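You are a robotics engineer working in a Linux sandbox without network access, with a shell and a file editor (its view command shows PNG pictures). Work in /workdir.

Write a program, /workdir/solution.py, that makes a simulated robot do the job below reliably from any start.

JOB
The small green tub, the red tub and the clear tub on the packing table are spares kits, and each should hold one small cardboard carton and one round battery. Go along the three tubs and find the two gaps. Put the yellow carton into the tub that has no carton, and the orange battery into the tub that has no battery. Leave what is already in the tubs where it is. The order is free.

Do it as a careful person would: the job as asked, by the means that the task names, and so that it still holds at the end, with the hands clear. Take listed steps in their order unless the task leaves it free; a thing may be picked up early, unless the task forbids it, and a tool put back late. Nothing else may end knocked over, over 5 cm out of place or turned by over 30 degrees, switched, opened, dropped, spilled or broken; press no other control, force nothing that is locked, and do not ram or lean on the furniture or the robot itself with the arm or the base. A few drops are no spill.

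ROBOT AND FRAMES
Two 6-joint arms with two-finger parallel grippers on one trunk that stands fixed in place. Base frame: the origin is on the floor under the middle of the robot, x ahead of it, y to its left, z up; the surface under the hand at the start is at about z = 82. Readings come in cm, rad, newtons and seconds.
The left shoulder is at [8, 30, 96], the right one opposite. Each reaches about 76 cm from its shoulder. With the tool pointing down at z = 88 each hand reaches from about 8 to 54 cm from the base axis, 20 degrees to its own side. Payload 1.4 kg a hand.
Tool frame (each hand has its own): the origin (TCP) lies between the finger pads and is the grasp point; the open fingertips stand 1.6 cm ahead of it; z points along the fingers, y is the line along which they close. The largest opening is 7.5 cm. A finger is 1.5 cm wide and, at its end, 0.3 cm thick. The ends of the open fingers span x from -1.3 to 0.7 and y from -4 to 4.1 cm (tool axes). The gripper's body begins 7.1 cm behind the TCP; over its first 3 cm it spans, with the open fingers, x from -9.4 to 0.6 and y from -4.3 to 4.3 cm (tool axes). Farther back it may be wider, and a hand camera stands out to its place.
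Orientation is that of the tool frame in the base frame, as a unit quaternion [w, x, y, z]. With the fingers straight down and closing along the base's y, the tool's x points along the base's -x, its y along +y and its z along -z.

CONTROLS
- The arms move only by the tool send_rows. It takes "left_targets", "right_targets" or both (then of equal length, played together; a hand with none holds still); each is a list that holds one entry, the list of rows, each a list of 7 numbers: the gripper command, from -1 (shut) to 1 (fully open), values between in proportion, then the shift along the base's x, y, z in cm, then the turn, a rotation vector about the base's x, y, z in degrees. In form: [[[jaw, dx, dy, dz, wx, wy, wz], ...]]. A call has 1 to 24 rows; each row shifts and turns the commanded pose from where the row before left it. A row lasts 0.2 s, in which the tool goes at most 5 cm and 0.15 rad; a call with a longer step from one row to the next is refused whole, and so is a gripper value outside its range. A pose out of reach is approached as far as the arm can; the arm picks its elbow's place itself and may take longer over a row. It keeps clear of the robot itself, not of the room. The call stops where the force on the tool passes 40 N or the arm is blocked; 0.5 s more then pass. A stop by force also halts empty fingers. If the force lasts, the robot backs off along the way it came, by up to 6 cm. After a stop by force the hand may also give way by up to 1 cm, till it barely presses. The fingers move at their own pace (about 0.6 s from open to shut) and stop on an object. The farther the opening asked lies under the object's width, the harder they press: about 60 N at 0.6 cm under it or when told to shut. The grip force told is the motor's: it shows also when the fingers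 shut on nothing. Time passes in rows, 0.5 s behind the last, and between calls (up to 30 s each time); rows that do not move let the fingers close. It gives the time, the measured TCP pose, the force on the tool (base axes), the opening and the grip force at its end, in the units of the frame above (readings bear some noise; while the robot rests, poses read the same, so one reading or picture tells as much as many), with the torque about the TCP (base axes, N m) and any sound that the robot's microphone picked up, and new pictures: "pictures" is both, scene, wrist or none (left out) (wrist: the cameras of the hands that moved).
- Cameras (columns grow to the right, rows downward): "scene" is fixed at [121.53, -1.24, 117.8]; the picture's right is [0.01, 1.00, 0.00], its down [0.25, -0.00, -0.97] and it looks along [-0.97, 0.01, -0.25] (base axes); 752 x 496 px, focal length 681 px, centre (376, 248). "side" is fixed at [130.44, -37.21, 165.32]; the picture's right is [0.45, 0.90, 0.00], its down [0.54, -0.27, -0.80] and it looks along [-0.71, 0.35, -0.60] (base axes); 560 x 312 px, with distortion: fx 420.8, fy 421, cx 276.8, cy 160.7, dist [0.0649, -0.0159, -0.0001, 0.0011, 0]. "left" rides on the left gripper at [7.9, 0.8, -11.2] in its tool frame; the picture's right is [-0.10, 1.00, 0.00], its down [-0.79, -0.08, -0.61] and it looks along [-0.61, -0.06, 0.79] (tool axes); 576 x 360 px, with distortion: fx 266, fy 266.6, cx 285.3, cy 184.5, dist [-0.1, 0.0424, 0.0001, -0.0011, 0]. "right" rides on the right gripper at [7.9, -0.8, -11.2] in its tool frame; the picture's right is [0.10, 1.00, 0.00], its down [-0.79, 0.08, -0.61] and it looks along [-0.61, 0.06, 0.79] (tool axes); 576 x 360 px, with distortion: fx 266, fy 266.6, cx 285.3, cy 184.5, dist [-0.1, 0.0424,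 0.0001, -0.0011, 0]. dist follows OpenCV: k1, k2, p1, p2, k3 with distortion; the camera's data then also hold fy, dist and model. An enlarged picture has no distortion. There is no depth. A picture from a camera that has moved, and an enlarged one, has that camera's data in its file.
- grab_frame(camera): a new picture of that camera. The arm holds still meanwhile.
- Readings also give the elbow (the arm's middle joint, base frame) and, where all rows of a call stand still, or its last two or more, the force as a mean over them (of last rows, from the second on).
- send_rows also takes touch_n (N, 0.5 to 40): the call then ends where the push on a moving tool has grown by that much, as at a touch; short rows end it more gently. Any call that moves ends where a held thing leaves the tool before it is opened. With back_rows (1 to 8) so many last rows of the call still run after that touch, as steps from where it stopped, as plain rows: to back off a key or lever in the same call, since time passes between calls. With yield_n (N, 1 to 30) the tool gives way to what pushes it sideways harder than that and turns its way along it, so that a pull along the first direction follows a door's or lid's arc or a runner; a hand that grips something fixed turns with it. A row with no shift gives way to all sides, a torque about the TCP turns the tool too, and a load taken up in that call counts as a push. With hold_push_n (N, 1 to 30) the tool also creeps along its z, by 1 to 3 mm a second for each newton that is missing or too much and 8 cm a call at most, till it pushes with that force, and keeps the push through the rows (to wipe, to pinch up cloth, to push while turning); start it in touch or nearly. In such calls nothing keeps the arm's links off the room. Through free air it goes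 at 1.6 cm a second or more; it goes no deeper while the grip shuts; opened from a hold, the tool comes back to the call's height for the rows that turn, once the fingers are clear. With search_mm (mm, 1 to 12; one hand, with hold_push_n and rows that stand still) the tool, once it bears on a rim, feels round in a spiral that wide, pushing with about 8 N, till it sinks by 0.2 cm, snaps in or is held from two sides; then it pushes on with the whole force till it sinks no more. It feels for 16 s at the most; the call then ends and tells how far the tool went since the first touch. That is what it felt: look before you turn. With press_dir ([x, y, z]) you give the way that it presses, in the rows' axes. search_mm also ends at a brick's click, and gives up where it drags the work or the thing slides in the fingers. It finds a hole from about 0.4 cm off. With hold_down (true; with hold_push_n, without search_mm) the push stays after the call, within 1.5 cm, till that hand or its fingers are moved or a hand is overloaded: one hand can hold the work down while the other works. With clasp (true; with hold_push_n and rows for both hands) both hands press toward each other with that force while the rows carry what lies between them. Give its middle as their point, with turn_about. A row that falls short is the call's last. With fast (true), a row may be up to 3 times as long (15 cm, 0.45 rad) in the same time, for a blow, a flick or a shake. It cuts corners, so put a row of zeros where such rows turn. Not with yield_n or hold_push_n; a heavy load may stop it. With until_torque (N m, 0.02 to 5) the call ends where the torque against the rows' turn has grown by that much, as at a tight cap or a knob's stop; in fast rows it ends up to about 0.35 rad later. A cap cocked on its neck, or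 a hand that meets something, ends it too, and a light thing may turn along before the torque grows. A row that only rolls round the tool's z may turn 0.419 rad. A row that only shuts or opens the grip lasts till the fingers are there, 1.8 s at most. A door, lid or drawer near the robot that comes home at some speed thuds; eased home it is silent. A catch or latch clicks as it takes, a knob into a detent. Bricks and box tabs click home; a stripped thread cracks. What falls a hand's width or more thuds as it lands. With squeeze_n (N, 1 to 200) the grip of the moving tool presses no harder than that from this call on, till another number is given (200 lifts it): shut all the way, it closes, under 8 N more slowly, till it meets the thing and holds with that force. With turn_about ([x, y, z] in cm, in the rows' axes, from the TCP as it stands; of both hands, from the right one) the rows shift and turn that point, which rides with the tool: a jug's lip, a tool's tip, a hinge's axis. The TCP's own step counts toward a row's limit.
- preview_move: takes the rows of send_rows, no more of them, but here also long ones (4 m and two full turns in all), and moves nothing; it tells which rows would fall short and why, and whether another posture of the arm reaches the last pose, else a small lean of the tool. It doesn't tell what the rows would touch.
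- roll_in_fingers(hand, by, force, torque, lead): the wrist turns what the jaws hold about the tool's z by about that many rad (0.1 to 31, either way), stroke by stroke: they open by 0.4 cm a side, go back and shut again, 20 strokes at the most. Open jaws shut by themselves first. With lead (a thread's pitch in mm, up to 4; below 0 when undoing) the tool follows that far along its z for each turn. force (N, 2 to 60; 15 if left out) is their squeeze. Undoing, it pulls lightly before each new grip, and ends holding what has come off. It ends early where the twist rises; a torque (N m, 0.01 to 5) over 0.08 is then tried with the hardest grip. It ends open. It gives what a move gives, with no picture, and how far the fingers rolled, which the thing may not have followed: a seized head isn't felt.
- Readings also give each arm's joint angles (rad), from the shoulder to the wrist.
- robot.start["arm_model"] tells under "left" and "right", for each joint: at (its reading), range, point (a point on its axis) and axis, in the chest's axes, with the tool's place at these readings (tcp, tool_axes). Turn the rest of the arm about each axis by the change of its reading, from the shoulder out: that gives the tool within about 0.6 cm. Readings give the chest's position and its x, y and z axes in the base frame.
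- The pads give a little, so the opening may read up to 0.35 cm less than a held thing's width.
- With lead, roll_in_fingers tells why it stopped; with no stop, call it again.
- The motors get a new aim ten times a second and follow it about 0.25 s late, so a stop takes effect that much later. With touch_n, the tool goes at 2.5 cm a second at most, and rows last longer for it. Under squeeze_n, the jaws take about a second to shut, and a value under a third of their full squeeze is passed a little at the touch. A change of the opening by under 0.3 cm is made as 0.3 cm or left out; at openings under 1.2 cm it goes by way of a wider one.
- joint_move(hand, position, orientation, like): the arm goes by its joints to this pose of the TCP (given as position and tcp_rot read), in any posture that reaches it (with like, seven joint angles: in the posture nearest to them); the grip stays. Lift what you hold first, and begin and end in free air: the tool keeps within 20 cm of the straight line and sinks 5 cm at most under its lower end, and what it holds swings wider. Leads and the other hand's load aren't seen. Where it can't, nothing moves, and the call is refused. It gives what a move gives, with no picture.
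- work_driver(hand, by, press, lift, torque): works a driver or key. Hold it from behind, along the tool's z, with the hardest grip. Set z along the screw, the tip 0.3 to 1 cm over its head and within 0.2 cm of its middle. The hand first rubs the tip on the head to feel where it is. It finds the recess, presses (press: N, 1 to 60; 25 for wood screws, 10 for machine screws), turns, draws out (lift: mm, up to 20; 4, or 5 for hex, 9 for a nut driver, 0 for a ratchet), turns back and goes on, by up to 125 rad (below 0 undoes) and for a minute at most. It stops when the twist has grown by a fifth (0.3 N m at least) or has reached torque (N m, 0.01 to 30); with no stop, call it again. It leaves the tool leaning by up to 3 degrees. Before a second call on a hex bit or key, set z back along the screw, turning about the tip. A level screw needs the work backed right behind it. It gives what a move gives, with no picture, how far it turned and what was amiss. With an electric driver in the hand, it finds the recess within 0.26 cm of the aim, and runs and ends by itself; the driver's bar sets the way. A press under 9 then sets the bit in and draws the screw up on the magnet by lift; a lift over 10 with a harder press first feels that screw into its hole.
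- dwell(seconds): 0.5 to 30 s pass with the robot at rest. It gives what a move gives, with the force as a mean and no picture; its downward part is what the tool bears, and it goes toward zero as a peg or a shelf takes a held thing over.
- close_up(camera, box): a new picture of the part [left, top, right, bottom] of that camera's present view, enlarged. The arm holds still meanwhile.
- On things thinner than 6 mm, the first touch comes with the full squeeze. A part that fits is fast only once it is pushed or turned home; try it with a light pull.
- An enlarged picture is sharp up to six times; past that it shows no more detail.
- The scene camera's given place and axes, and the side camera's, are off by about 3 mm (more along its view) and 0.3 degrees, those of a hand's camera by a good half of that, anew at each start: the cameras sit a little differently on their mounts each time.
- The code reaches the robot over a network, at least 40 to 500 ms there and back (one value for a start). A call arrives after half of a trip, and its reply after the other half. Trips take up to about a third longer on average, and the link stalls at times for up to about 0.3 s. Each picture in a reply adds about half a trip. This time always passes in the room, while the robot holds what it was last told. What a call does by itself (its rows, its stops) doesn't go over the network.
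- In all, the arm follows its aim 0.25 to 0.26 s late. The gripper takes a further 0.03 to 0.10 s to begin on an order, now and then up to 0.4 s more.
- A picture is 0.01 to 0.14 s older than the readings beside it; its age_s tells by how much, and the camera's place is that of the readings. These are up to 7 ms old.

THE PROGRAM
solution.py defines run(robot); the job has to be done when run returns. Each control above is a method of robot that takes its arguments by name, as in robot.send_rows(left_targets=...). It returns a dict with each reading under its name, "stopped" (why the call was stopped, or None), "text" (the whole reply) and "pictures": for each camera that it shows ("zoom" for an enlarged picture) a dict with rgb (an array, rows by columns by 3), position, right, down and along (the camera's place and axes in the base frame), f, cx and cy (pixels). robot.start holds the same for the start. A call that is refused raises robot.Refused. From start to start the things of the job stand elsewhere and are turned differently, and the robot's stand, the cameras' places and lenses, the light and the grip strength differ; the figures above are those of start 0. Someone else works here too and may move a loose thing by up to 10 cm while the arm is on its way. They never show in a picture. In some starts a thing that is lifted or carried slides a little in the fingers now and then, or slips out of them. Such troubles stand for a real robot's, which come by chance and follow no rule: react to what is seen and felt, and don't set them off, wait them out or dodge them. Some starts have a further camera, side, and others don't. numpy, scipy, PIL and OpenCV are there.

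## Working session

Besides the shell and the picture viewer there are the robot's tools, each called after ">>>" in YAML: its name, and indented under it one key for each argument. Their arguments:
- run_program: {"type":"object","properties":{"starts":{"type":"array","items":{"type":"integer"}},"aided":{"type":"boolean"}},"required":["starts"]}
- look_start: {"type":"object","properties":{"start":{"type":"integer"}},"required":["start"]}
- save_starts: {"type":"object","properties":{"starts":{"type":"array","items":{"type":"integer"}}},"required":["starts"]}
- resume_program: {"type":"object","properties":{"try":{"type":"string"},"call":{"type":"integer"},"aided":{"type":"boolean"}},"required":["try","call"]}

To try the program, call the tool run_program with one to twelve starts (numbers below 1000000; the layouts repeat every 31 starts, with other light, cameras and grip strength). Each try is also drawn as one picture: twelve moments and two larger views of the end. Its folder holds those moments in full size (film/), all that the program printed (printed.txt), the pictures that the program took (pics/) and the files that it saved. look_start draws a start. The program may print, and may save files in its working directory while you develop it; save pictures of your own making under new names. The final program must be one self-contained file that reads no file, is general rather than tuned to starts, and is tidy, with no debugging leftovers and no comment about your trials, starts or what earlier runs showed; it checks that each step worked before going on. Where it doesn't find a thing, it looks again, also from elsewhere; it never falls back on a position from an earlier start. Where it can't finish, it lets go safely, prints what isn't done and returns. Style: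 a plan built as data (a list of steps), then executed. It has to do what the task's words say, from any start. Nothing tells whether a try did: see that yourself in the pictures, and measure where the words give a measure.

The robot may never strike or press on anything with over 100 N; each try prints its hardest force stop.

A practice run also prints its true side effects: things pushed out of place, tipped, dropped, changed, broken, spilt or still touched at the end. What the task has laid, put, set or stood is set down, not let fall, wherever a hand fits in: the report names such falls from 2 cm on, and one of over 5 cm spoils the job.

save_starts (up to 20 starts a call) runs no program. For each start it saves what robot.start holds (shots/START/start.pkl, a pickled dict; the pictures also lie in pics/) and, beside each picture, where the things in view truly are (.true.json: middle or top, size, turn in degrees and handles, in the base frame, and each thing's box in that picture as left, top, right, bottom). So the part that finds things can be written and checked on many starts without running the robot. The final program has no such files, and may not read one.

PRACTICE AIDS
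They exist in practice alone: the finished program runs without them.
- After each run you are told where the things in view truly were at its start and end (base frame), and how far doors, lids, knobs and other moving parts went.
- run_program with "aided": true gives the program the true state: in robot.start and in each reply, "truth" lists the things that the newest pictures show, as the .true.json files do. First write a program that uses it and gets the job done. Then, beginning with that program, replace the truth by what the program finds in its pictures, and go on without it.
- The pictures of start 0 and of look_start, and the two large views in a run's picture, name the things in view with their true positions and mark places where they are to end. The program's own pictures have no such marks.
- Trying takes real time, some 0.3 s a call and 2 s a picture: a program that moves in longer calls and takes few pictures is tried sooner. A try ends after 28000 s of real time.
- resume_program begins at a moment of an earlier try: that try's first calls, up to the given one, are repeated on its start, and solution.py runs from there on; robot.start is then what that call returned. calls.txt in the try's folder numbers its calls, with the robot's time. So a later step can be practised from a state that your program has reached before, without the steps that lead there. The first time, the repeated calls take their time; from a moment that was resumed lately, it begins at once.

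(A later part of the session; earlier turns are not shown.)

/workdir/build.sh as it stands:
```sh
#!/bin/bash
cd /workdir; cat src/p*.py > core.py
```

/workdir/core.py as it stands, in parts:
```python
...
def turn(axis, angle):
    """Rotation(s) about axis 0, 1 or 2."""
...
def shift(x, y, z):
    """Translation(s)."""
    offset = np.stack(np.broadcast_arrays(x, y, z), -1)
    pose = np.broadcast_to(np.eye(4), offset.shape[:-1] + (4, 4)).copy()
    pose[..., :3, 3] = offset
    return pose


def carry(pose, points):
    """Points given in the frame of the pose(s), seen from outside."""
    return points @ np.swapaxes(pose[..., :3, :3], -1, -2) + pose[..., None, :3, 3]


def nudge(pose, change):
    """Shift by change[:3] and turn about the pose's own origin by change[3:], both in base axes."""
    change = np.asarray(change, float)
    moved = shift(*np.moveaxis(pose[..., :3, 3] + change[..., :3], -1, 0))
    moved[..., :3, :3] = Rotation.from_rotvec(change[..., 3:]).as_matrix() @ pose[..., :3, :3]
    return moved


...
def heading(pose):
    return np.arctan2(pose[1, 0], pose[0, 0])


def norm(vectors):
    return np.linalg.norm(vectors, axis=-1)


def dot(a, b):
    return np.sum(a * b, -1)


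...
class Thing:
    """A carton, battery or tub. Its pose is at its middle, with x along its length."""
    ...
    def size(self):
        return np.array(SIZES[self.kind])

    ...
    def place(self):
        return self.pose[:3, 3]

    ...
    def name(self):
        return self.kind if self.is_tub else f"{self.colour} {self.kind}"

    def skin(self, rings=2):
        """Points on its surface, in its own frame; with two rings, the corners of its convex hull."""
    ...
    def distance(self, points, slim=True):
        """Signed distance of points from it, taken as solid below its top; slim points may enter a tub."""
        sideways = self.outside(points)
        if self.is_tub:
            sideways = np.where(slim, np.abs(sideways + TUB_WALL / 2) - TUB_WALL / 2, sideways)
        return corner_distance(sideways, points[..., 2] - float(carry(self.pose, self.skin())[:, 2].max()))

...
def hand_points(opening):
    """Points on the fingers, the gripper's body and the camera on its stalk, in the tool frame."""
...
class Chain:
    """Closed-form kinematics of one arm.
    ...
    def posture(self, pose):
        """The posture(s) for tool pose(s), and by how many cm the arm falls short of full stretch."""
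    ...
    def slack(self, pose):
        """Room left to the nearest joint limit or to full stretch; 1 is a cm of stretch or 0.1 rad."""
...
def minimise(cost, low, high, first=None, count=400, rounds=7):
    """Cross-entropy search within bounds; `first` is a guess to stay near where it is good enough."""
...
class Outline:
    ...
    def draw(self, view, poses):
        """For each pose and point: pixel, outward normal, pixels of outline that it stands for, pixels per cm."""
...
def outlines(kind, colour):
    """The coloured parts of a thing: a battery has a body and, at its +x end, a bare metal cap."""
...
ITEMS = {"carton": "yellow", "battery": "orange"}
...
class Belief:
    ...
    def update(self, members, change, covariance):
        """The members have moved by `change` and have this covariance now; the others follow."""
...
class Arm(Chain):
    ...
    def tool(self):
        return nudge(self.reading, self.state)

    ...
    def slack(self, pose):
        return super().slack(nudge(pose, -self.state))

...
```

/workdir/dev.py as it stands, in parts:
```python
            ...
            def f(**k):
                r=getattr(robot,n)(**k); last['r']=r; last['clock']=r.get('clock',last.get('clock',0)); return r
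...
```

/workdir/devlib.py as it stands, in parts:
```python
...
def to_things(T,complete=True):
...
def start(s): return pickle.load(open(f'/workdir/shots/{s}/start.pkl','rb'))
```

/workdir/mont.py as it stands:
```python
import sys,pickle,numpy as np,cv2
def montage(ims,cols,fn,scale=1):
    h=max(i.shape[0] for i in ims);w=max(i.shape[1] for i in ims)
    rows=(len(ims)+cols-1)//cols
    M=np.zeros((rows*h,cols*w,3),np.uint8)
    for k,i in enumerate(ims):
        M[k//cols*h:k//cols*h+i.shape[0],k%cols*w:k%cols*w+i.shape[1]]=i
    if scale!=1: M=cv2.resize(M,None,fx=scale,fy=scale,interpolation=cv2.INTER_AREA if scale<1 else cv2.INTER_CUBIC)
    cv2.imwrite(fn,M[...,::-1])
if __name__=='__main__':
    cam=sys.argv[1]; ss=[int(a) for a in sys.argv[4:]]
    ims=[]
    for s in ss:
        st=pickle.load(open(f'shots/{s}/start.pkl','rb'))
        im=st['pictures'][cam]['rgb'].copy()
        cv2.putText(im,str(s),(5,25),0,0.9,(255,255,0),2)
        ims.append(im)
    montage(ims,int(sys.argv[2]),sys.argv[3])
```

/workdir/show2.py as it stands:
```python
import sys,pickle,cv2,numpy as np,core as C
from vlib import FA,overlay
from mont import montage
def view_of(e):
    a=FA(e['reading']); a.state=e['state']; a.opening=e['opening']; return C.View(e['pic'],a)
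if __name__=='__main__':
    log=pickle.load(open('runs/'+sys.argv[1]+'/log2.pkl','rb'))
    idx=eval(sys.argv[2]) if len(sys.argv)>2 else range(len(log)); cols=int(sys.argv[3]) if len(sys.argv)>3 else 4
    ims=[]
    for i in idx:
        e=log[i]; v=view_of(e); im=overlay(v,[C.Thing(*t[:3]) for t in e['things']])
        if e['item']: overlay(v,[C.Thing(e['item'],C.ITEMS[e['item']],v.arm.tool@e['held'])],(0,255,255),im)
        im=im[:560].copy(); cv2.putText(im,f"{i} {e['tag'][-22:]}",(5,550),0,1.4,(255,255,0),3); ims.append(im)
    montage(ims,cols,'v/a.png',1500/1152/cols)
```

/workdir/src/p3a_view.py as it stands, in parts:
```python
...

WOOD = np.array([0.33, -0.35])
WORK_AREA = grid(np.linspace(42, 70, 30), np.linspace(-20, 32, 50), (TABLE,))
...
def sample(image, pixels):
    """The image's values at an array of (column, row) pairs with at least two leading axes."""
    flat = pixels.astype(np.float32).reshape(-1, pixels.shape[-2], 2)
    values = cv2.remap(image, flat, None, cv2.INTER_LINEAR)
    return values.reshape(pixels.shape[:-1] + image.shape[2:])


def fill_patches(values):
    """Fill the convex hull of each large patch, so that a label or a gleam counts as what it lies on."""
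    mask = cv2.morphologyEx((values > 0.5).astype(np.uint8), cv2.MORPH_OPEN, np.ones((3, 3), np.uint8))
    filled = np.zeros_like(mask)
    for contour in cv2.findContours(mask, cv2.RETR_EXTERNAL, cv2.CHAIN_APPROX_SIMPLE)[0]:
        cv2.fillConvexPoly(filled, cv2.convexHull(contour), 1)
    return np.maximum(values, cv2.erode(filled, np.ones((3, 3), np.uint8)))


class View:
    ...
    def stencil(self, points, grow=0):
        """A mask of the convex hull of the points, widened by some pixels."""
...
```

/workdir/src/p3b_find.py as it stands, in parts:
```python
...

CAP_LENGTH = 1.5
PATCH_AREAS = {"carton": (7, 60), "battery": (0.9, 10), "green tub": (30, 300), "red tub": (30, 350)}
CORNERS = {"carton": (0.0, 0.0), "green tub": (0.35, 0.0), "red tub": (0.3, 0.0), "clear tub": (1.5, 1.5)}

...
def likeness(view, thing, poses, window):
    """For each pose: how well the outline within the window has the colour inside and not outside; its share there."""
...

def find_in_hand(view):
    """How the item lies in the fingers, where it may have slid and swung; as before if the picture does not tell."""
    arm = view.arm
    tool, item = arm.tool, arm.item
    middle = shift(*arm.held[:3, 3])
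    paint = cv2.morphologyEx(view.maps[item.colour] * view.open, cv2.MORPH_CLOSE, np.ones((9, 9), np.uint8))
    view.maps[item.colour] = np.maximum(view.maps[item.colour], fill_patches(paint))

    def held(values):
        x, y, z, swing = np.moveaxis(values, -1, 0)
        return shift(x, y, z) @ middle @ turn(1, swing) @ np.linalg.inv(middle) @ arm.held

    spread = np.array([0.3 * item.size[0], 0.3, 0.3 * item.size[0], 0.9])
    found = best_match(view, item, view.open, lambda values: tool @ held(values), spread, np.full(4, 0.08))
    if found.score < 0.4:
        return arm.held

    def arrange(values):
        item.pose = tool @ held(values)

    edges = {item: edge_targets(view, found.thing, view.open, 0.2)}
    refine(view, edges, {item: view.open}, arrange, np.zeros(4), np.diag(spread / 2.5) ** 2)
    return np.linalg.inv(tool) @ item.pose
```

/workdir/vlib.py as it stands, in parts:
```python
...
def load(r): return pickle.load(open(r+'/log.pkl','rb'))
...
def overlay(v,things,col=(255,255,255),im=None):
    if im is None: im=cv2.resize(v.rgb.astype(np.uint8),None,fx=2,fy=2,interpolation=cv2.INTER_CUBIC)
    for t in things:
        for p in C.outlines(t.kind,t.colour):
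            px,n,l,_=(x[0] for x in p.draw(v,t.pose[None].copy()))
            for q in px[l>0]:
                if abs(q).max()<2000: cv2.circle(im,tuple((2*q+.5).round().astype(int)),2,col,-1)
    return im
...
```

View /workdir/v/a.png

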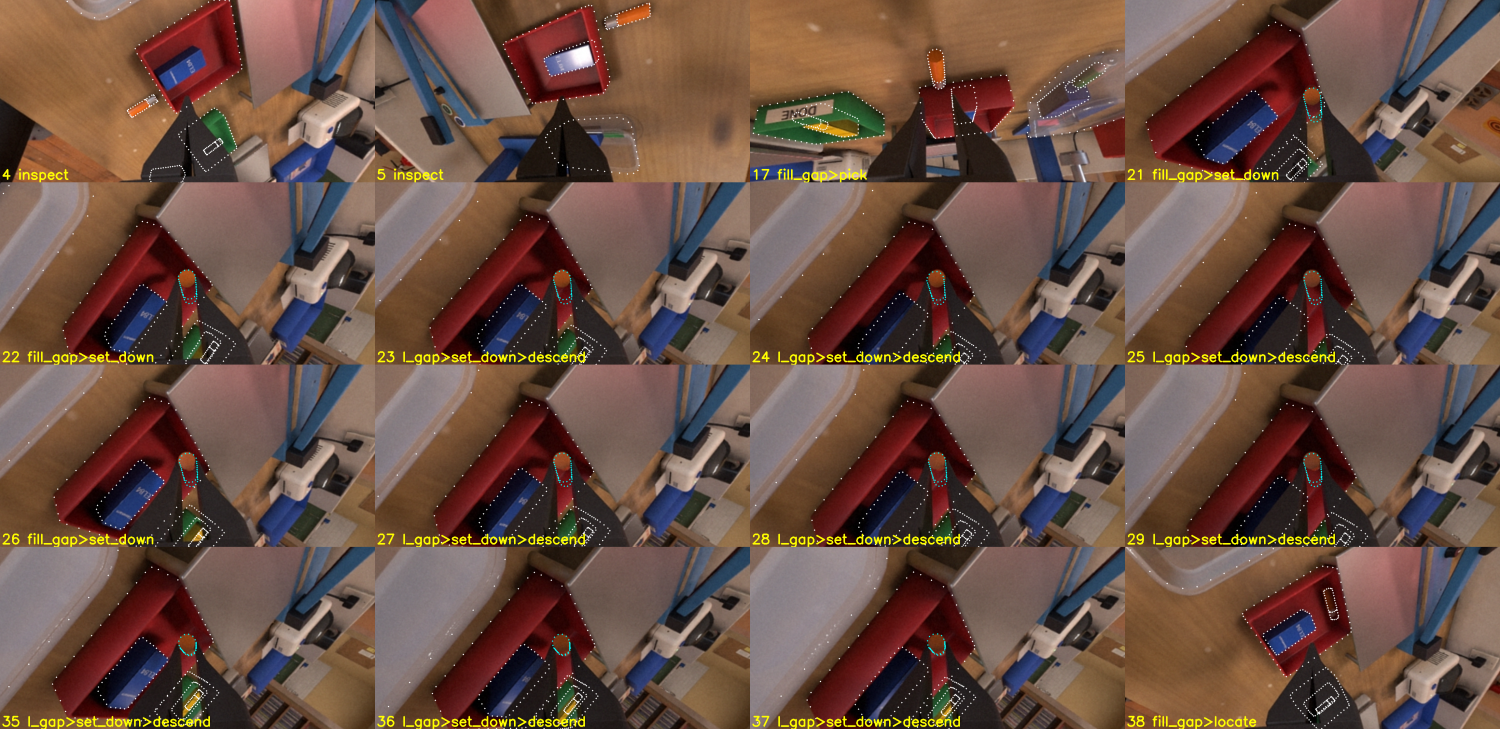

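```bash
cd /workdir; cat > t11.py <<'E'
import sys,pickle,glob,cv2,numpy as np,core as C,devlib as D
from show2 import view_of
np.set_printoptions(precision=2,suppress=True,linewidth=200)
st=D.start(0); CH={h:C.Chain(st['arm_model'][h],np.array(st['chest position'])) for h in('left','right')}
log=pickle.load(open('runs/'+sys.argv[1]+'/log2.pkl','rb'))
TR={}
for i,e in enumerate(log):
    TR.update({(t['name'],round(t['centre'][1]/3) if 0 else t['name']):t for t in e['truth'] if 'tub' in t['name'] or 'food' in t['name']})
    if i not in eval(sys.argv[2]): continue
    W=D.to_things(list(TR.values())+[t for t in e['truth'] if 'tub' not in t['name']],False)
    B=[C.Thing(*t[:3]) for t in e['things']]; tool=C.nudge(e['reading'],e['state'])
    s='%d sl%.1f '%(i,CH[e['side']].slack(e['reading']))
    for b in B:
        if C.norm(b.place-tool[:3,3])<12:
            w=min((x for x in W.values() if x.kind==b.kind),key=lambda x:C.norm(x.place-b.place),default=None)
            if w is not None: s+=f"| {b.name[:9]} {b.place[:2]-w.place[:2]} {np.degrees((C.heading(b.pose)-C.heading(w.pose)+np.pi/2)%np.pi-np.pi/2):.0f}"
            P=C.hand_points(e['opening']); d=b.distance(C.carry(tool,P)); s+=f" hand {d.min():.2f}@{P[d.argmin()]}"
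    if e['item']:
        H=tool@e['held']; w=min((t for t in e['truth'] if t['name']==('valve carton' if e['item']=='carton' else 'rechargeable cell')),key=lambda t:C.norm(np.array(t['centre'])-H[:3,3]),default=None)
        if w: s+=f" | held {H[:3,3]-w['centre']} z {w['centre'][2]} tilt {np.degrees(np.arcsin(H[2,0])):.0f} {[(k,v) for k,v in w.items() if k not in('name','centre','size','box','handles')]}"
    print(s)
E
python t11.py 010_start17 "range(20,39)"; tail -32 runs/010_start17/events.txt | cut -c1-150
```

```text
20 sl7.2  | held [0.33 0.09 0.  ] z 88.0 tilt -0 [('yaw', -91.0), ('tilt', 2), ('foot_top_z', [87.2, 88.8])]
21 sl0.9 | red tub [-0.35 -0.1 ] -2 hand 3.45@[ 0.45 -0.95  1.6 ]| blue cart [-0.29 -0.1 ] -2 hand 3.94@[-0.9  -0.95  1.6 ] | held [-1.04 -0.3   1.3 ] z 87.4 tilt -13 [('yaw', 166.0), ('tilt', 59), ('foot_top_z', [85.1, 89.7])]
22 sl1.2 | red tub [-0.51 -0.15] -2 hand 3.67@[ 0.45 -0.94  1.6 ]| blue cart [-0.28 -0.2 ] -2 hand 4.39@[-0.9  -0.94  1.6 ] | held [-0.99 -0.2   1.31] z 87.8 tilt -26 [('yaw', 144.0), ('tilt', 69), ('foot_top_z', [85.3, 90.2])]
23 sl1.8 | red tub [-0.41 -0.  ] -2 hand 2.91@[ 0.45 -0.94  1.6 ]| blue cart [-0.25 -0.34] -1 hand 3.02@[-0.9  -0.94  1.6 ] | held [-0.95 -0.16  1.22] z 86.6 tilt -24 [('yaw', 150.0), ('tilt', 67), ('foot_top_z', [84.2, 89.0])]
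24 sl1.7 | red tub [-0.37  0.03] -2 hand 1.97@[ 0.45 -1.2   0.4 ]| blue cart [-0.27 -0.46] -1 hand 2.08@[-1.31 -1.07  1.  ] | held [-1.09 -0.21  1.01] z 85.4 tilt -25 [('yaw', 150.0), ('tilt', 67), ('foot_top_z', [83.0, 87.8])]
25 sl1.9 | red tub [-0.37  0.03] -2 hand 1.50@[ 0.45 -1.34 -0.2 ]| blue cart [-0.26 -0.46] -1 hand 1.52@[-1.31 -1.07  1.  ] | held [-0.9  -0.14  0.99] z 84.6 tilt -24 [('yaw', 152.0), ('tilt', 64), ('foot_top_z', [82.2, 86.9])]
26 sl1.0 | red tub [-0.41 -0.2 ] -2 hand 3.98@[ 0.45 -0.94  1.6 ]| blue cart [-0.2  -0.22] -1 hand 4.52@[-0.9  -0.94  1.6 ] | held [-0.74 -0.25  1.24] z 88.2 tilt -24 [('yaw', 156.0), ('tilt', 59), ('foot_top_z', [85.9, 90.5])]
27 sl1.3 | red tub [-0.41 -0.2 ] -2 hand 2.67@[ 0.45 -0.94  1.6 ]| blue cart [-0.21 -0.25] -1 hand 2.93@[-0.9  -0.94  1.6 ] | held [-0.74 -0.14  1.13] z 86.5 tilt -24 [('yaw', 151.0), ('tilt', 59), ('foot_top_z', [84.2, 88.7])]
28 sl1.4 | red tub [-0.36 -0.12] -2 hand 2.12@[ 0.45 -1.07  1.  ]| blue cart [-0.21 -0.34] -1 hand 2.08@[-0.9  -0.94  1.6 ] | held [-0.68  0.02  1.1 ] z 85.5 tilt -24 [('yaw', 152.0), ('tilt', 59), ('foot_top_z', [83.3, 87.8])]
29 sl1.7 | red tub [-0.35 -0.12] -2 hand 1.61@[ 0.45 -1.52 -0.9 ]| blue cart [-0.21 -0.34] -1 hand 1.24@[-1.31 -1.07  1.  ] | held [-0.78 -0.11  0.95] z 84.6 tilt -24 [('yaw', 151.0), ('tilt', 59), ('foot_top_z', [82.3, 86.8])]
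30 sl1.1 | red tub [-0.38 -0.2 ] -2 hand 4.64@[ 0.45 -0.94  1.6 ]| blue cart [-0.18 -0.22] -1 hand 5.18@[-0.9  -0.94  1.6 ] | held [-0.71 -0.14  1.24] z 88.8 tilt -26 [('yaw', 150.0), ('tilt', 60), ('foot_top_z', [86.5, 91.0])]
31 sl1.7 | red tub [-0.36 -0.18] -2 hand 2.98@[ 0.45 -0.94  1.6 ]| blue cart [-0.15 -0.33] -1 hand 3.35@[-0.9  -0.94  1.6 ] | held [-0.69 -0.08  1.05] z 87.0 tilt -25 [('yaw', 150.0), ('tilt', 60), ('foot_top_z', [84.7, 89.2])]
32 sl2.0 | red tub [-0.35 -0.21] -3 hand 2.29@[ 0.45 -1.07  1.  ]| blue cart [-0.16 -0.4 ] -1 hand 2.45@[-1.31 -1.07  1.  ] | held [-0.69 -0.1   1.04] z 85.9 tilt -26 [('yaw', 150.0), ('tilt', 60), ('foot_top_z', [83.6, 88.1])]
33 sl1.9 | red tub [-0.32 -0.18] -2 hand 1.40@[ 0.45 -1.52 -0.9 ]| blue cart [-0.15 -0.4 ] -1 hand 1.26@[-1.73 -1.2   0.4 ] | held [-0.67  0.05  0.98] z 84.4 tilt -25 [('yaw', 151.0), ('tilt', 59), ('foot_top_z', [82.2, 86.7])]
34 sl0.8 | red tub [-0.31 -0.17] -2 hand 4.56@[ 0.45 -0.94  1.6 ]| blue cart [-0.1  -0.17] -1 hand 4.89@[-0.9  -0.94  1.6 ] | held [-0.02  0.36  0.91] z 88.6 tilt -38 [('yaw', 150.0), ('tilt', 56), ('foot_top_z', [86.3, 90.8])]
35 sl1.3 | red tub [-0.29 -0.29] -3 hand 2.92@[ 0.45 -0.94  1.6 ]| blue cart [-0.13 -0.22] -2 hand 3.15@[-0.9  -0.94  1.6 ] | held [0.01 0.44 0.65] z 87.1 tilt -26 [('yaw', 160.0), ('tilt', 48), ('foot_top_z', [85.3, 89.0])]
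36 sl1.6 | red tub [-0.28 -0.34] -3 hand 1.99@[ 0.45 -1.2   0.4 ]| blue cart [-0.13 -0.36] -2 hand 2.00@[-0.9  -0.94  1.6 ] | held [-0.    0.32  0.46] z 86.0 tilt -26 [('yaw', 159.0), ('tilt', 48), ('foot_top_z', [84.2, 87.9])]
37 sl1.8 | red tub [-0.27 -0.36] -3 hand 1.56@[ 0.45 -1.52 -0.9 ]| blue cart [-0.14 -0.38] -2 hand 1.23@[-0.9  -0.94  1.6 ] | held [-0.03  0.28  0.39] z 85.2 tilt -26 [('yaw', 159.0), ('tilt', 48), ('foot_top_z', [83.4, 87.1])]
38 sl1.6 
 352.6    settle z91.1 miss [-0.02 -0.03 -0.  ] lead [ 0.29 -0.22  0.78]
 355.0    settle z89.9 miss [-0.04  0.02 -0.21] lead [ 0.38 -0.22  0.89]
 355.0 LOOK 31 l fill_gap>set_down>descend tool [69.93 12.43 89.95] err [-0.25  0.27  0.11] [ 2.   0.6 -0.3] ['red tub', 'blue carton']
 355.0    settle z89.9 miss [-0.02  0.   -0.08] lead [ 0.38 -0.22  0.89]
 357.3    settle z88.6 miss [ 0.    0.05 -0.27] lead [ 0.38 -0.17  0.61]
 357.3 LOOK 32 l fill_gap>set_down>descend tool [69.92 12.41 88.84] err [-0.24  0.3   0.06] [ 1.9  0.5 -0.3] ['red tub', 'blue carton']
 357.3    settle z88.6 miss [ 0.02 -0.02 -0.22] lead [ 0.38 -0.17  0.61]
 361.1    settle z87.4 miss [-0.12 -0.1   0.11] lead [-0.05 -0.2  -1.1 ]
 361.1 LOOK 33 l fill_gap>set_down>descend tool [70.06 12.45 87.28] err [-0.24  0.26  0.08] [ 1.8  0.3 -0.3] ['red tub']
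 361.1    settle z87.4 miss [-0.1  -0.03  0.08] lead [-0.05 -0.2  -1.1 ]
 363.2    settle z86.1 miss [-0.44  0.13 -0.97] lead [-0.49 -0.07 -2.06]
 363.2 PRINT Going again: the orange battery is held up above the floor.
 368.3    best_of cost 2.5 [ 3.7   0.96 -1.76  0.44  0.76  0.1 ]
 373.2    settle z91.1 miss [ 0.2  -0.1  -0.52] lead [ 0.2  -0.1   0.48]
 373.2 LOOK 34 l fill_gap>set_down tool [69.58 12.26 91.79] err [-0.26  0.09  0.26] [ 1.8  0.5 -0.3] ['red tub', 'blue carton']
 373.2    held change [ 0.64 -0.06  0.36] [ 0. 17.  0.] opening 1.27
 380.3    settle z91.3 miss [-0.06  0.07 -0.43] lead [ 0.08  0.04 -0.69]
 382.9    settle z90.0 miss [-0.    0.04  0.03] lead [0.18 0.02 0.06]
 382.9 LOOK 35 l fill_gap>set_down>descend tool [69.56 12.59 89.75] err [-0.22  0.19  0.01] [ 1.5  0.7 -0.2] ['red tub', 'blue carton']
 386.1    settle z90.0 miss [-0.02 -0.12 -0.02] lead [ 0.21 -0.2   0.43]
 387.4    settle z88.8 miss [ 0.01 -0.09  0.21] lead [ 0.22 -0.29  0.64]
 387.4 LOOK 36 l fill_gap>set_down>descend tool [69.55 12.57 88.47] err [-0.21  0.27 -0.08] [ 1.3  0.7 -0.2] ['red tub', 'blue carton']
 390.5    settle z88.8 miss [ 0.01  0.11 -0.12] lead [ 0.18 -0.33  0.44]
 391.9    settle z87.5 miss [ 0.05  0.11 -0.16] lead [ 0.22 -0.23  0.28]
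 391.9 LOOK 37 l fill_gap>set_down>descend tool [69.53 12.24 87.59] err [-0.2   0.27 -0.18] [ 1.1  0.8 -0.3] ['red tub']
 391.9    settle z87.5 miss [ 0.04  0.08 -0.07] lead [ 0.22 -0.23  0.28]
 395.1    settle z86.3 miss [-0.05 -0.02 -0.01] lead [ 0.16 -0.2  -0.21]
 396.4    touch_down depth 0.57 z86.24 lead [ 0.05 -0.19 -0.93]
 398.3    set_jaw 2.20 -> 2.18
 404.4 LOOK 38 l fill_gap>locate tool [62.48 14.35 97.6 ] err [-0.19  0.16  0.13] [ 0.3  1.1 -0.6] ['red tub', 'orange battery', 'blue carton']
 404.4 PRINT Done: put the orange battery into its tub.
 416.2 PRINT Done: move the hands clear.
```

```bash
cd /workdir; cat > t12.py <<'E'
import sys,pickle,cv2,numpy as np,core as C
from show2 import view_of
ims=[]
for r,idx in(('010_start17',(20,21,22,34,35)),('010_start6',None),('010_start30',None)):
  log=pickle.load(open(f'runs/{r}/log2.pkl','rb'))
  for i in idx or [i for i,e in enumerate(log) if e['in_hand'] and e['item']=='battery']:
    e=log[i]; v=view_of(e); x0,y0,x1,y1=245,100,330,240
    a=cv2.resize((255*(v.rgb[y0:y1,x0:x1]/255)**.7).astype(np.uint8),None,fx=2,fy=2,interpolation=cv2.INTER_CUBIC)
    m=np.dstack([v.maps['orange'],v.maps['clear'],1-v.open])[y0:y1,x0:x1]; m=cv2.resize((m*255).astype(np.uint8),None,fx=2,fy=2)
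    b=a.copy()
    for p in C.outlines('battery','orange'):
        px,n,l,_=(x[0] for x in p.draw(v,(v.arm.tool@e['held'])[None]))
        for q in px[l>0]: cv2.circle(b,tuple((2*(q-(x0,y0))+.5).round().astype(int)),1,(0,255,255) if p.colour=='orange' else (255,255,255),-1)
    ims.append(np.vstack([a,b,m]))
cv2.imwrite('v/a.png',np.hstack(ims)[...,::-1])
E
python t12.py
cat > t13.py <<'E'
import sys,pickle,glob,numpy as np,core as C
np.set_printoptions(precision=1,suppress=True,linewidth=200)
for r in sorted(sum([glob.glob('runs/'+a+'*/log2.pkl') for a in sys.argv[1:]],[])):
  s=r[5:-9]
  for i,e in enumerate(pickle.load(open(r,'rb'))):
    if e['in_hand'] and e['truth']:
        H=C.nudge(e['reading'],e['state'])@e['held']; w=min((t for t in e['truth'] if t['name']==('valve carton' if e['item']=='carton' else 'rechargeable cell')),key=lambda t:C.norm(np.array(t['centre'])-H[:3,3]),default=None)
        if w and C.norm(w['centre']-H[:3,3])<4:
            z=C.carry(H,C.Thing(e['item'],'',H).skin())[:,2]; f=w.get('foot_top_z',[0,0])
            s+=f" |{i}{e['item'][0]} {H[:3,3]-w['centre']} foot{z.min()-f[0]:+.1f} h{np.ptp(z)-np.ptp(f):+.1f}"
  print(s)
E
python t13.py 009 010
```

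```text
009_start28 |13c [ 0.5 -0.  -1.4] foot-3.2 h+3.5 |14c [ 0.  -0.2 -0. ] foot-0.1 h+0.1 |15c [-0.1  0.1  0.1] foot+0.1 h-0.1 |23b [0.2 0.3 0.2] foot+0.1 h+0.1 |24b [0.4 0.2 0.1] foot+0.3 h-0.3
010_start14 |11c [ 0.2 -0.3 -0.1] foot-0.2 h+0.0 |12c [ 0.1 -0.6  0.3] foot+0.1 h+0.4 |22b [0.1 0.1 0. ] foot-0.0 h+0.0 |23b [0.2 0.2 0.2] foot+0.5 h-0.5
010_start17 |11c [-0.1 -0.1  0. ] foot-0.0 h+0.1 |12c [ 0.  -0.3  0.1] foot+0.2 h-0.1 |20b [0.3 0.1 0. ] foot+0.1 h-0.2 |21b [-1.  -0.3  1.3] foot+2.4 h-2.2 |22b [-1.  -0.2  1.3] foot+2.1 h-1.5 |26b [-0.7 -0.2  1.2] foot+1.9 h-1.3 |30b [-0.7 -0.1  1.2] foot+1.8 h-1.1 |34b [-0.   0.4  0.9] foot+1.1 h-0.4
010_start20 |11c [-0.3  0.5  0.1] foot+0.1 h-0.1 |12c [ 0.1  0.3 -0.5] foot-1.1 h+1.3 |20b [0.1 0.6 0.1] foot+0.1 h-0.0 |21b [0.3 0.4 0.1] foot+0.3 h-0.3
010_start22 |12c [ 0.4 -0.2  0.1] foot+0.2 h-0.1 |13c [ 0.3 -0.4 -0. ] foot+0.0 h-0.0 |21b [ 0.3 -0.1  0. ] foot+0.0 h-0.1 |22b [ 0.5 -0.2  0.1] foot+0.1 h-0.1
010_start23 |11c [-0.1  0.6 -0.2] foot-0.4 h+0.3 |12c [0.2 0.6 0.1] foot+0.1 h-0.0 |20b [ 0.   0.5 -0.1] foot-0.2 h+0.2 |21b [0.1 0.4 0.1] foot+0.2 h-0.2
010_start25 |13c [ 0.6 -0.3  0. ] foot-0.0 h+0.1 |14c [ 0.6 -0.1 -0. ] foot+0.0 h-0.1 |22b [ 0.1 -0.2 -0.1] foot-0.2 h+0.0 |23b [-0.1  0.1  0.2] foot+0.2 h-0.2
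010_start30 |11c [ 0.2 -0.4  0. ] foot+0.1 h-0.1 |12c [ 0.3 -0.3  0.2] foot-0.1 h+0.5 |20b [ 0.6 -0.3 -0. ] foot-0.1 h+0.1 |21b [0.5 0.1 0.1] foot+0.2 h-0.2
010_start6 |12c [ 0.5  0.1 -0. ] foot-0.1 h+0.2 |13c [ 0.1  0.  -0.1] foot-0.1 h+0.1 |21b [0.1 0.4 0.3] foot+0.3 h+0.0 |22b [ 0.4  0.3 -0. ] foot+0.0 h-0.1
```

View /workdir/v/a.png

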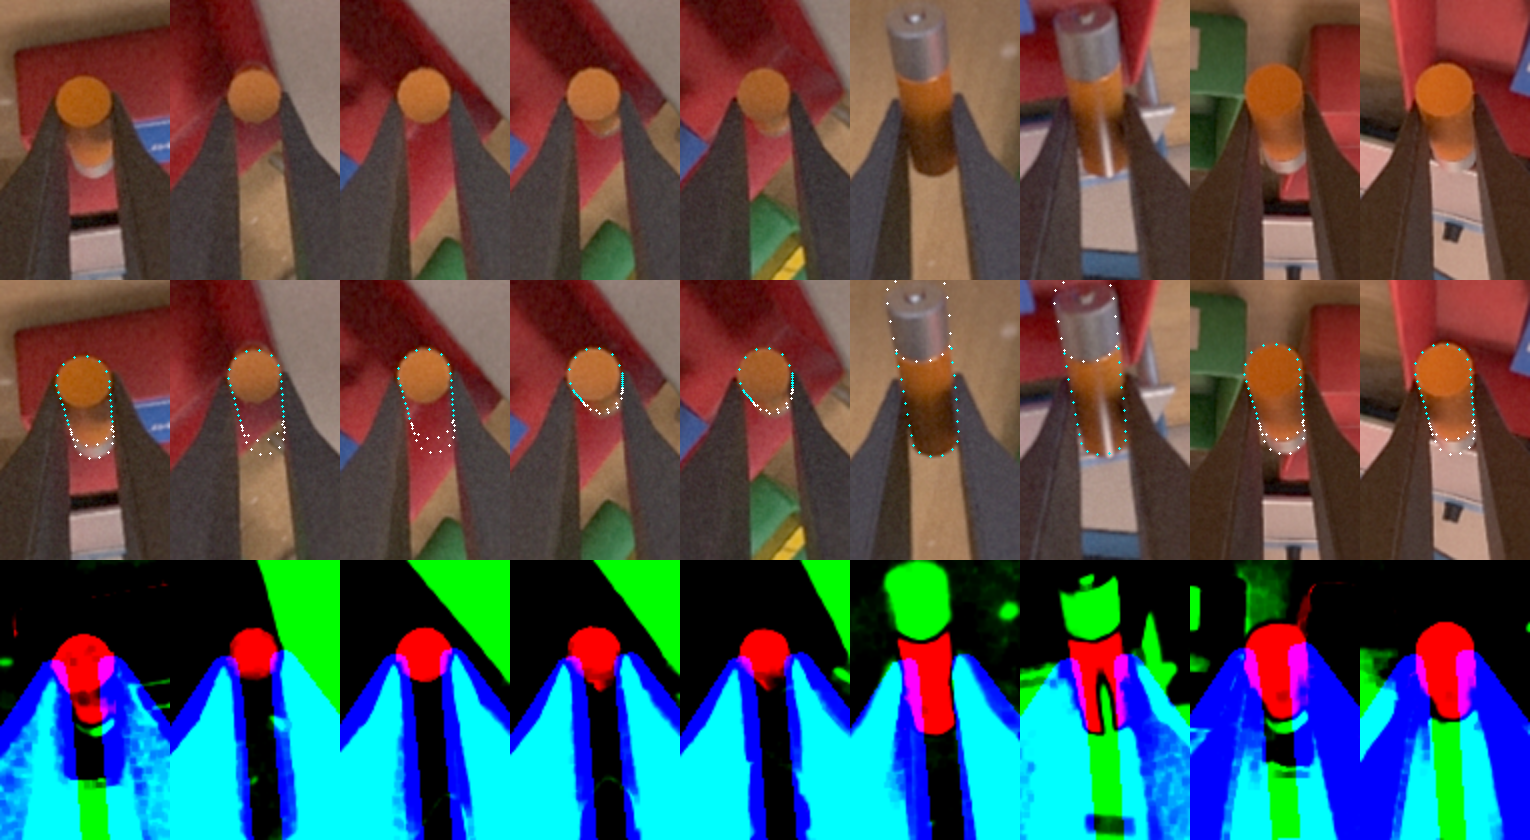

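```bash
cd /workdir; python - <<'E'
s=open('src/p3b_find.py').read()
i=s.index('def find_in_hand(')
s=s[:i]+'''def find_in_hand(view):
    """How the item lies in the fingers, where it may have slid and swung; as before if the picture does not tell."""
    arm, item = view.arm, view.arm.item
    mask = cv2.morphologyEx((view.maps[item.colour] * view.open > 0.5).astype(np.uint8), cv2.MORPH_OPEN, BRUSH)
    labels = cv2.connectedComponents(mask)[1]
    mask *= np.isin(labels, labels[view.stencil(carry(arm.tool @ arm.held, item.skin())) > 0])
    if mask.sum() < 60:
        return arm.held
    cv2.fillConvexPoly(mask, cv2.convexHull(cv2.findNonZero(mask)), 1)
    view.maps[item.colour] = np.maximum(view.maps[item.colour], cv2.erode(mask, BRUSH))
    tally = np.cumsum((2.0 * mask - 1) * view.open, 1, np.float32) / np.sum(mask * view.open)
    spread = np.array([0.25 * item.size[0], 0.3, 0.25 * item.size[0], 1.1])

    def held(values):
        x, y, z, swing = np.moveaxis(values, -1, 0)
        return shift(x, y, z) @ shift(*PINCH) @ turn(1, swing) @ shift(*-PINCH) @ arm.held

    def cost(values):
        poses = arm.tool @ held(values)
        pixels, normals, length, _ = outlines(item.kind, item.colour)[0].draw(view, poses)
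        covered = dot(sample(tally, pixels) * normals[..., 0], length)
        return (values / spread) ** 2 @ (0.5, 0.1, 0.5, 0.15) - covered - likeness(view, item, poses, view.open)[0]

    values, least = minimise(cost, -spread, spread, count=300, rounds=10)
    return held(values) if least < -1.0 else arm.held


'''
s=s.replace('CAP_LENGTH = 1.5\n','CAP_LENGTH = 1.5\nPINCH = np.array([-0.3, 0.0, 0.7])\n')
open('src/p3b_find.py','w').write(s)
s=open('src/p3a_view.py').read()
s=s.replace('np.ones((3, 3), np.uint8)','BRUSH').replace('WOOD = np','BRUSH = np.ones((3, 3), np.uint8)\nWOOD = np',1)
open('src/p3a_view.py','w').write(s)
E
./build.sh; cat > t10.py <<'E'
import sys,pickle,glob,cv2,numpy as np,core as C
from show2 import view_of
np.set_printoptions(precision=1,suppress=True,linewidth=200)
m=C.minimise; last=[0]
def mm(*a,**k):
    r=m(*a,**k); last[0]=r[1]; return r
C.minimise=mm
for r in sorted(sum([glob.glob('runs/'+a+'*/log2.pkl') for a in sys.argv[1:]],[])):
  s=r[5:-9]; held={}
  for i,e in enumerate(pickle.load(open(r,'rb'))):
    if e['in_hand'] and e['truth']:
        v=view_of(e); a=v.arm; a.item=C.Thing(e['item'],C.ITEMS[e['item']],np.eye(4)); a.held=e['held0'] if e['tag'].endswith('pick') else held[e['item']]
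        held[e['item']]=h=C.find_in_hand(v); H=a.tool@h
        w=min((t for t in e['truth'] if t['name']==('valve carton' if e['item']=='carton' else 'rechargeable cell')),key=lambda t:C.norm(np.array(t['centre'])-H[:3,3]),default=None)
        if w and C.norm(w['centre']-H[:3,3])<4:
            z=C.carry(H,a.item.skin())[:,2]; f=w.get('foot_top_z',[0,0])
            s+=f" |{i}{e['item'][0]} {H[:3,3]-w['centre']} f{z.min()-f[0]:+.1f} h{np.ptp(z)-np.ptp(f):+.1f} s{-last[0]:.1f}"
  print(s)
E
python t10.py 009 010
```

```text
009_start28 |13c [-0.1  0.1  0. ] f-0.0 h+0.1 s2.0 |14c [-0.  -0.1 -0.1] f-0.1 h+0.1 s2.1 |15c [-0.2  0.2  0. ] f+0.1 h-0.1 s2.1 |23b [0.2 0.5 0.3] f+0.3 h-0.0 s2.9 |24b [0.3 0.4 0.5] f+0.6 h-0.3 s3.0
010_start14 |11c [ 0.2 -0.4 -0.1] f-0.2 h+0.2 s2.1 |12c [ 0.  -0.7  0. ] f-0.1 h+0.2 s1.9 |22b [0.  0.1 0.1] f+0.1 h-0.1 s2.4 |23b [0.1 0.3 0.2] f+0.4 h-0.4 s2.2
010_start17 |11c [-0.1 -0.1 -0.1] f-0.2 h+0.3 s2.0 |12c [ 0.  -0.3  0.1] f+0.1 h+0.0 s2.0 |20b [0.2 0.1 0. ] f+0.1 h-0.2 s2.2 |21b [-0.5  0.6  0.9] f+1.3 h-0.8 s1.8 |22b [-0.2  0.7  1.1] f+1.4 h-0.4 s2.0 |26b [-0.1  0.7  1. ] f+1.1 h-0.2 s2.0 |30b [0.1 0.7 1. ] f+1.0 h+0.0 s1.4 |34b [0.3 0.9 0.9] f+0.9 h+0.1 s2.0
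010_start20 |11c [-0.3  0.5  0. ] f-0.1 h+0.2 s2.0 |12c [ 0.   0.4 -0.4] f-1.2 h+1.6 s2.0 |20b [-0.1  0.5  0.3] f+0.2 h+0.2 s2.3 |21b [0.1 0.2 0.2] f+0.5 h-0.5 s2.3
010_start22 |12c [ 0.3 -0.2  0.1] f+0.1 h+0.0 s2.0 |13c [ 0.6 -0.4 -0.2] f-0.3 h+0.3 s1.8 |21b [0.2 0.  0.1] f+0.1 h-0.1 s2.8 |22b [ 0.6  0.2 -0. ] f-0.2 h+0.3 s3.8
010_start23 |11c [-0.1  0.5 -0.2] f-0.4 h+0.3 s2.1 |12c [-0.1  0.6  0.2] f+0.2 h+0.0 s2.1 |20b [-0.1  0.4  0.3] f+0.1 h+0.4 s2.2 |21b [-0.2  0.4  0.1] f+0.5 h-0.7 s2.3
010_start25 |13c [ 0.7 -0.3 -0. ] f-0.1 h+0.1 s2.0 |14c [ 0.7 -0.1 -0.1] f-0.1 h+0.0 s2.0 |22b [ 0.1 -0.3 -0.1] f-0.2 h+0.0 s2.4 |23b [-0.1  0.1  0.2] f+0.3 h-0.3 s2.3
010_start30 |11c [ 0.1 -0.4  0. ] f+0.0 h+0.0 s2.1 |12c [ 0.3 -0.3 -0.1] f-0.0 h-0.3 s2.0 |20b [ 0.5 -0.2 -0.1] f-0.2 h+0.2 s2.2 |21b [0.4 0.1 0.1] f+0.1 h+0.1 s2.3
010_start6 |12c [ 0.1 -0.   0.1] f+0.0 h+0.1 s2.1 |13c [-0.1 -0.1 -1.2] f-0.8 h-0.9 s2.0 |21b [0.1 0.5 0.3] f+0.3 h-0.0 s2.5 |22b [ 0.2  0.3 -0.1] f+0.1 h-0.4 s2.4
```

```bash
cd /workdir; python - <<'E'
def sub(f,a,b):
    s=open(f).read(); assert s.count(a)==1,(f,a,s.count(a)); open(f,'w').write(s.replace(a,b))
sub('src/p3b_find.py','''    spread = np.array([0.25 * item.size[0], 0.3,''','''    tally -= tally[:, [mask.sum(0).argmax()]]
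    spread = np.array([0.25 * item.size[0], 0.3,''')
E
./build.sh; cat >> t10.py <<'E'
E
python - <<'E'
s=open('/workdir/t10.py').read()
s=s.replace("  print(s)","""            if abs(z.min()-f[0])>.55:
                im=cv2.resize((255*(v.rgb/255)**.7).astype(np.uint8),None,fx=2,fy=2); overlay(v,[C.Thing(e['item'],a.item.colour,H)],(0,255,255),im)
                m2=cv2.resize((np.dstack([v.maps[a.item.colour],0*v.open,1-v.open])*255).astype(np.uint8),None,fx=2,fy=2)
                ims.append(np.vstack([im[120:520,450:700],m2[120:520,450:700]]))
  print(s)
if ims: cv2.imwrite('v/a.png',np.hstack(ims[-7:])[...,::-1])""").replace("m=C.minimise;","from vlib import overlay\nnp.set_printoptions(precision=1)\nims=[];m=C.minimise;")
open('/workdir/t10.py','w').write(s)
E
python t10.py 009 010
```

```text
009_start28 |13c [-0.1  0.1  0. ] f+0.0 h+0.0 s1.8 |14c [-0.1 -0.1 -0. ] f-0.1 h+0.1 s1.9 |15c [-0.2  0.2  0.1] f+0.2 h-0.2 s1.9 |23b [0.3 0.4 0.3] f+0.1 h+0.3 s1.8 |24b [0.3 0.  0.3] f+0.2 h+0.2 s1.2
010_start14 |11c [ 0.2 -0.3 -0.1] f-0.3 h+0.2 s1.9 |12c [ 0.  -0.7  0. ] f-0.1 h+0.2 s1.6 |22b [0.1 0.2 0. ] f+0.0 h-0.1 s1.9 |23b [0.2 0.2 0.2] f+0.4 h-0.4 s1.8
010_start17 |11c [-0.1 -0.1 -0.1] f-0.2 h+0.2 s1.9 |12c [-0.  -0.3  0.1] f+0.1 h-0.0 s1.9 |20b [0.2 0.1 0. ] f+0.1 h-0.1 s1.8 |21b [-0.5  0.4  0.8] f+1.3 h-0.9 s1.7 |22b [-0.3  0.6  1.2] f+1.4 h-0.5 s1.9 |26b [-0.1  0.6  1.1] f+1.2 h-0.2 s1.9 |30b [0.  0.3 0.9] f+1.0 h-0.2 s1.2 |34b [0.1 0.4 0.8] f+1.0 h-0.3 s1.8
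010_start20 |11c [-0.3  0.5  0. ] f-0.1 h+0.3 s1.8 |12c [ 0.   0.4 -0.4] f-1.1 h+1.6 s1.7 |20b [-0.   0.5  0.3] f+0.1 h+0.2 s1.9 |21b [0.3 0.3 0.1] f+0.3 h-0.3 s1.9
010_start22 |12c [ 0.3 -0.2  0.1] f+0.1 h+0.0 s1.8 |13c [ 0.4 -0.4 -0.1] f-0.1 h-0.0 s1.7 |21b [ 0.4 -0.1  0.1] f+0.0 h+0.1 s1.5 |22b [ 0.5 -0.3  0.2] f+0.3 h-0.2 s0.6
010_start23 |11c [-0.1  0.5 -0.1] f-0.3 h+0.2 s1.9 |12c [-0.2  0.6  0.2] f+0.2 h+0.1 s1.9 |20b [-0.1  0.4  0.2] f+0.0 h+0.3 s1.8 |21b [-0.1  0.4  0.1] f+0.4 h-0.7 s1.9
010_start25 |13c [ 0.6 -0.3 -0. ] f-0.0 h+0.1 s1.8 |14c [ 0.5 -0.1 -0.1] f-0.1 h-0.0 s1.9 |22b [ 0.1 -0.3 -0.2] f-0.3 h+0.1 s2.1 |23b [0.  0.1 0.2] f+0.2 h-0.2 s2.0
010_start30 |11c [ 0.2 -0.4 -0.1] f-0.1 h+0.1 s1.9 |12c [ 0.3 -0.3 -0.1] f-0.0 h-0.3 s1.9 |20b [ 0.5 -0.2 -0. ] f-0.1 h+0.1 s1.8 |21b [0.2 0.1 0.1] f+0.2 h-0.3 s1.9
010_start6 |12c [ 0.  -0.1  0.1] f+0.1 h+0.0 s1.9 |13c [ 0.1 -0.2 -1.3] f-0.8 h-1.0 s1.9 |21b [0.1 0.5 0.3] f+0.3 h+0.0 s1.8 |22b [ 0.1  0.3 -0.1] f+0.2 h-0.6 s1.6
```

View /workdir/v/a.png

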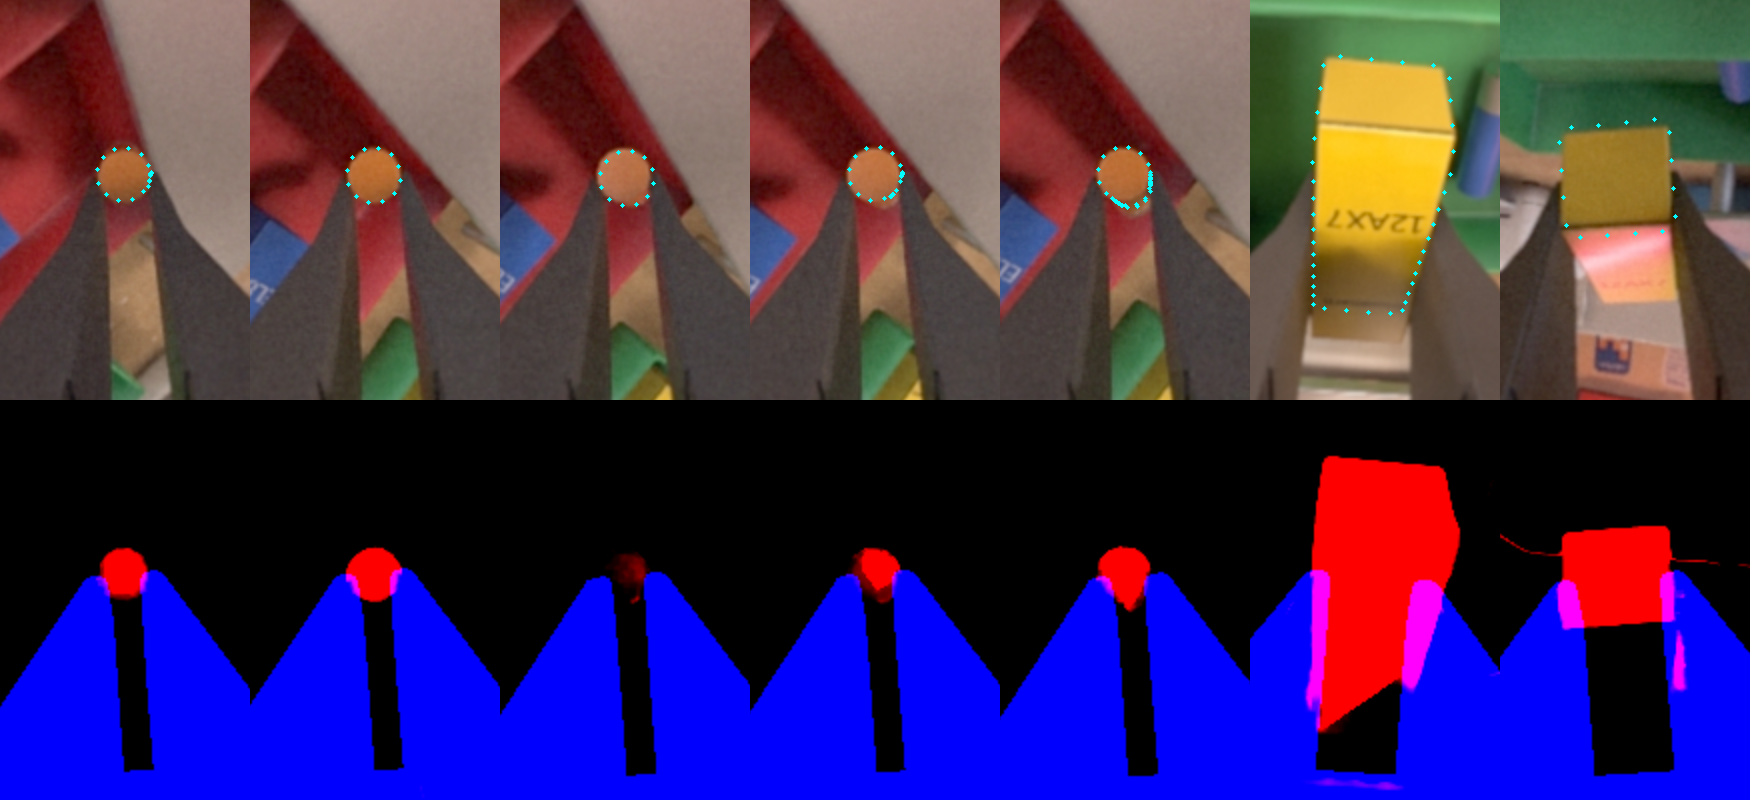

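```bash
cd /workdir; python - <<'E'
import pickle,numpy as np,core as C,devlib as D
np.set_printoptions(precision=2,suppress=True,linewidth=200)
st=D.start(17); ch=C.Chain(st['arm_model']['left'],np.array(st['chest position']))
log=pickle.load(open('runs/010_start17/log2.pkl','rb'))
print(np.array(st['arm_model']['left']['range']).T, st['chest position'])
for i in(21,22,26,30,34):
    R=log[i]['reading']; p,s=ch.posture(R); print(i,p,s,'pitch',p[2]-p[3],'elbow',p[1]-p[2],ch.slack(R))
R=C.nudge(log[21]['reading'],[1.47,-.31,2.14,0,0,0]); print(ch.posture(R))
E
grep -n -B1 -A3 "26[34]\.\|26[5-7]\." runs/010_start17/calls.txt | head -20; grep -h "settle" runs/010*/events.txt | python -c "
import sys,re,numpy as np
A=np.array([[float(x) for x in re.findall(r'-?\d+\.\d*',l)] for l in sys.stdin])
H=A[A[:,1]>87.5]; np.set_printoptions(precision=2,suppress=True); print(len(H)); print(np.percentile(H[:,2:],[0,1,5,50,95,99,100],axis=0))"
```

```text
[[-2.58 -1.54  0.    0.03 -1.54  0.03 -2.06]
 [ 3.02  2.06  0.    3.05  1.54  3.11  2.06]] [-0.0, 0.01, 96.0]
21 [-0.26  0.44  0.07 -0.86 -0.28  1.53] 0.8762221417179674 pitch 0.9325994457515765 elbow 0.36911377936066947 0.8762221417179674
22 [-0.27  0.48  0.05 -0.91 -0.23  1.85] 1.1955750451697327 pitch 0.964489592873767 elbow 0.4313875419686305 1.1955750451697327
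26 [-0.29  0.48  0.08 -0.91 -0.19  1.72] 1.0063591108841692 pitch 0.9885948858145779 elbow 0.39565957773638466 1.0063591108841692
30 [-0.28  0.49  0.08 -0.9  -0.24  1.81] 1.0863140933356945 pitch 0.9737673495792383 elbow 0.4111303079731672 1.0863140933356945
34 [-0.27  0.46  0.11 -0.93 -0.25  1.82] 0.7669823977041617 pitch 1.0439297185181555 elbow 0.3452777928630756 0.7669823977041617
(array([-0.26,  0.3 ,  0.3 , -0.86, -0.28,  1.53]), np.float64(-1.158389503313245))
121-121 262.4 s send_rows
122:122 263.8 s send_rows
123:123 264.3 s grab_frame
124:124 266.1 s send_rows
125:125 267.2 s send_rows
126-126 268.6 s dwell
127-127 269.9 s send_rows
128-128 271.3 s dwell
134
[[-0.28 -0.33 -0.81 -0.23 -0.33 -1.23]
 [-0.25 -0.27 -0.68 -0.18 -0.33 -0.95]
 [-0.14 -0.12 -0.49 -0.09 -0.26 -0.69]
 [-0.01 -0.   -0.04  0.17 -0.03  0.47]
 [ 0.13  0.11  0.41  0.38  0.22  1.48]
 [ 0.45  0.16  0.6   1.15  0.3   1.99]
 [ 0.55  0.32  0.64  1.47  0.33  2.14]]
```

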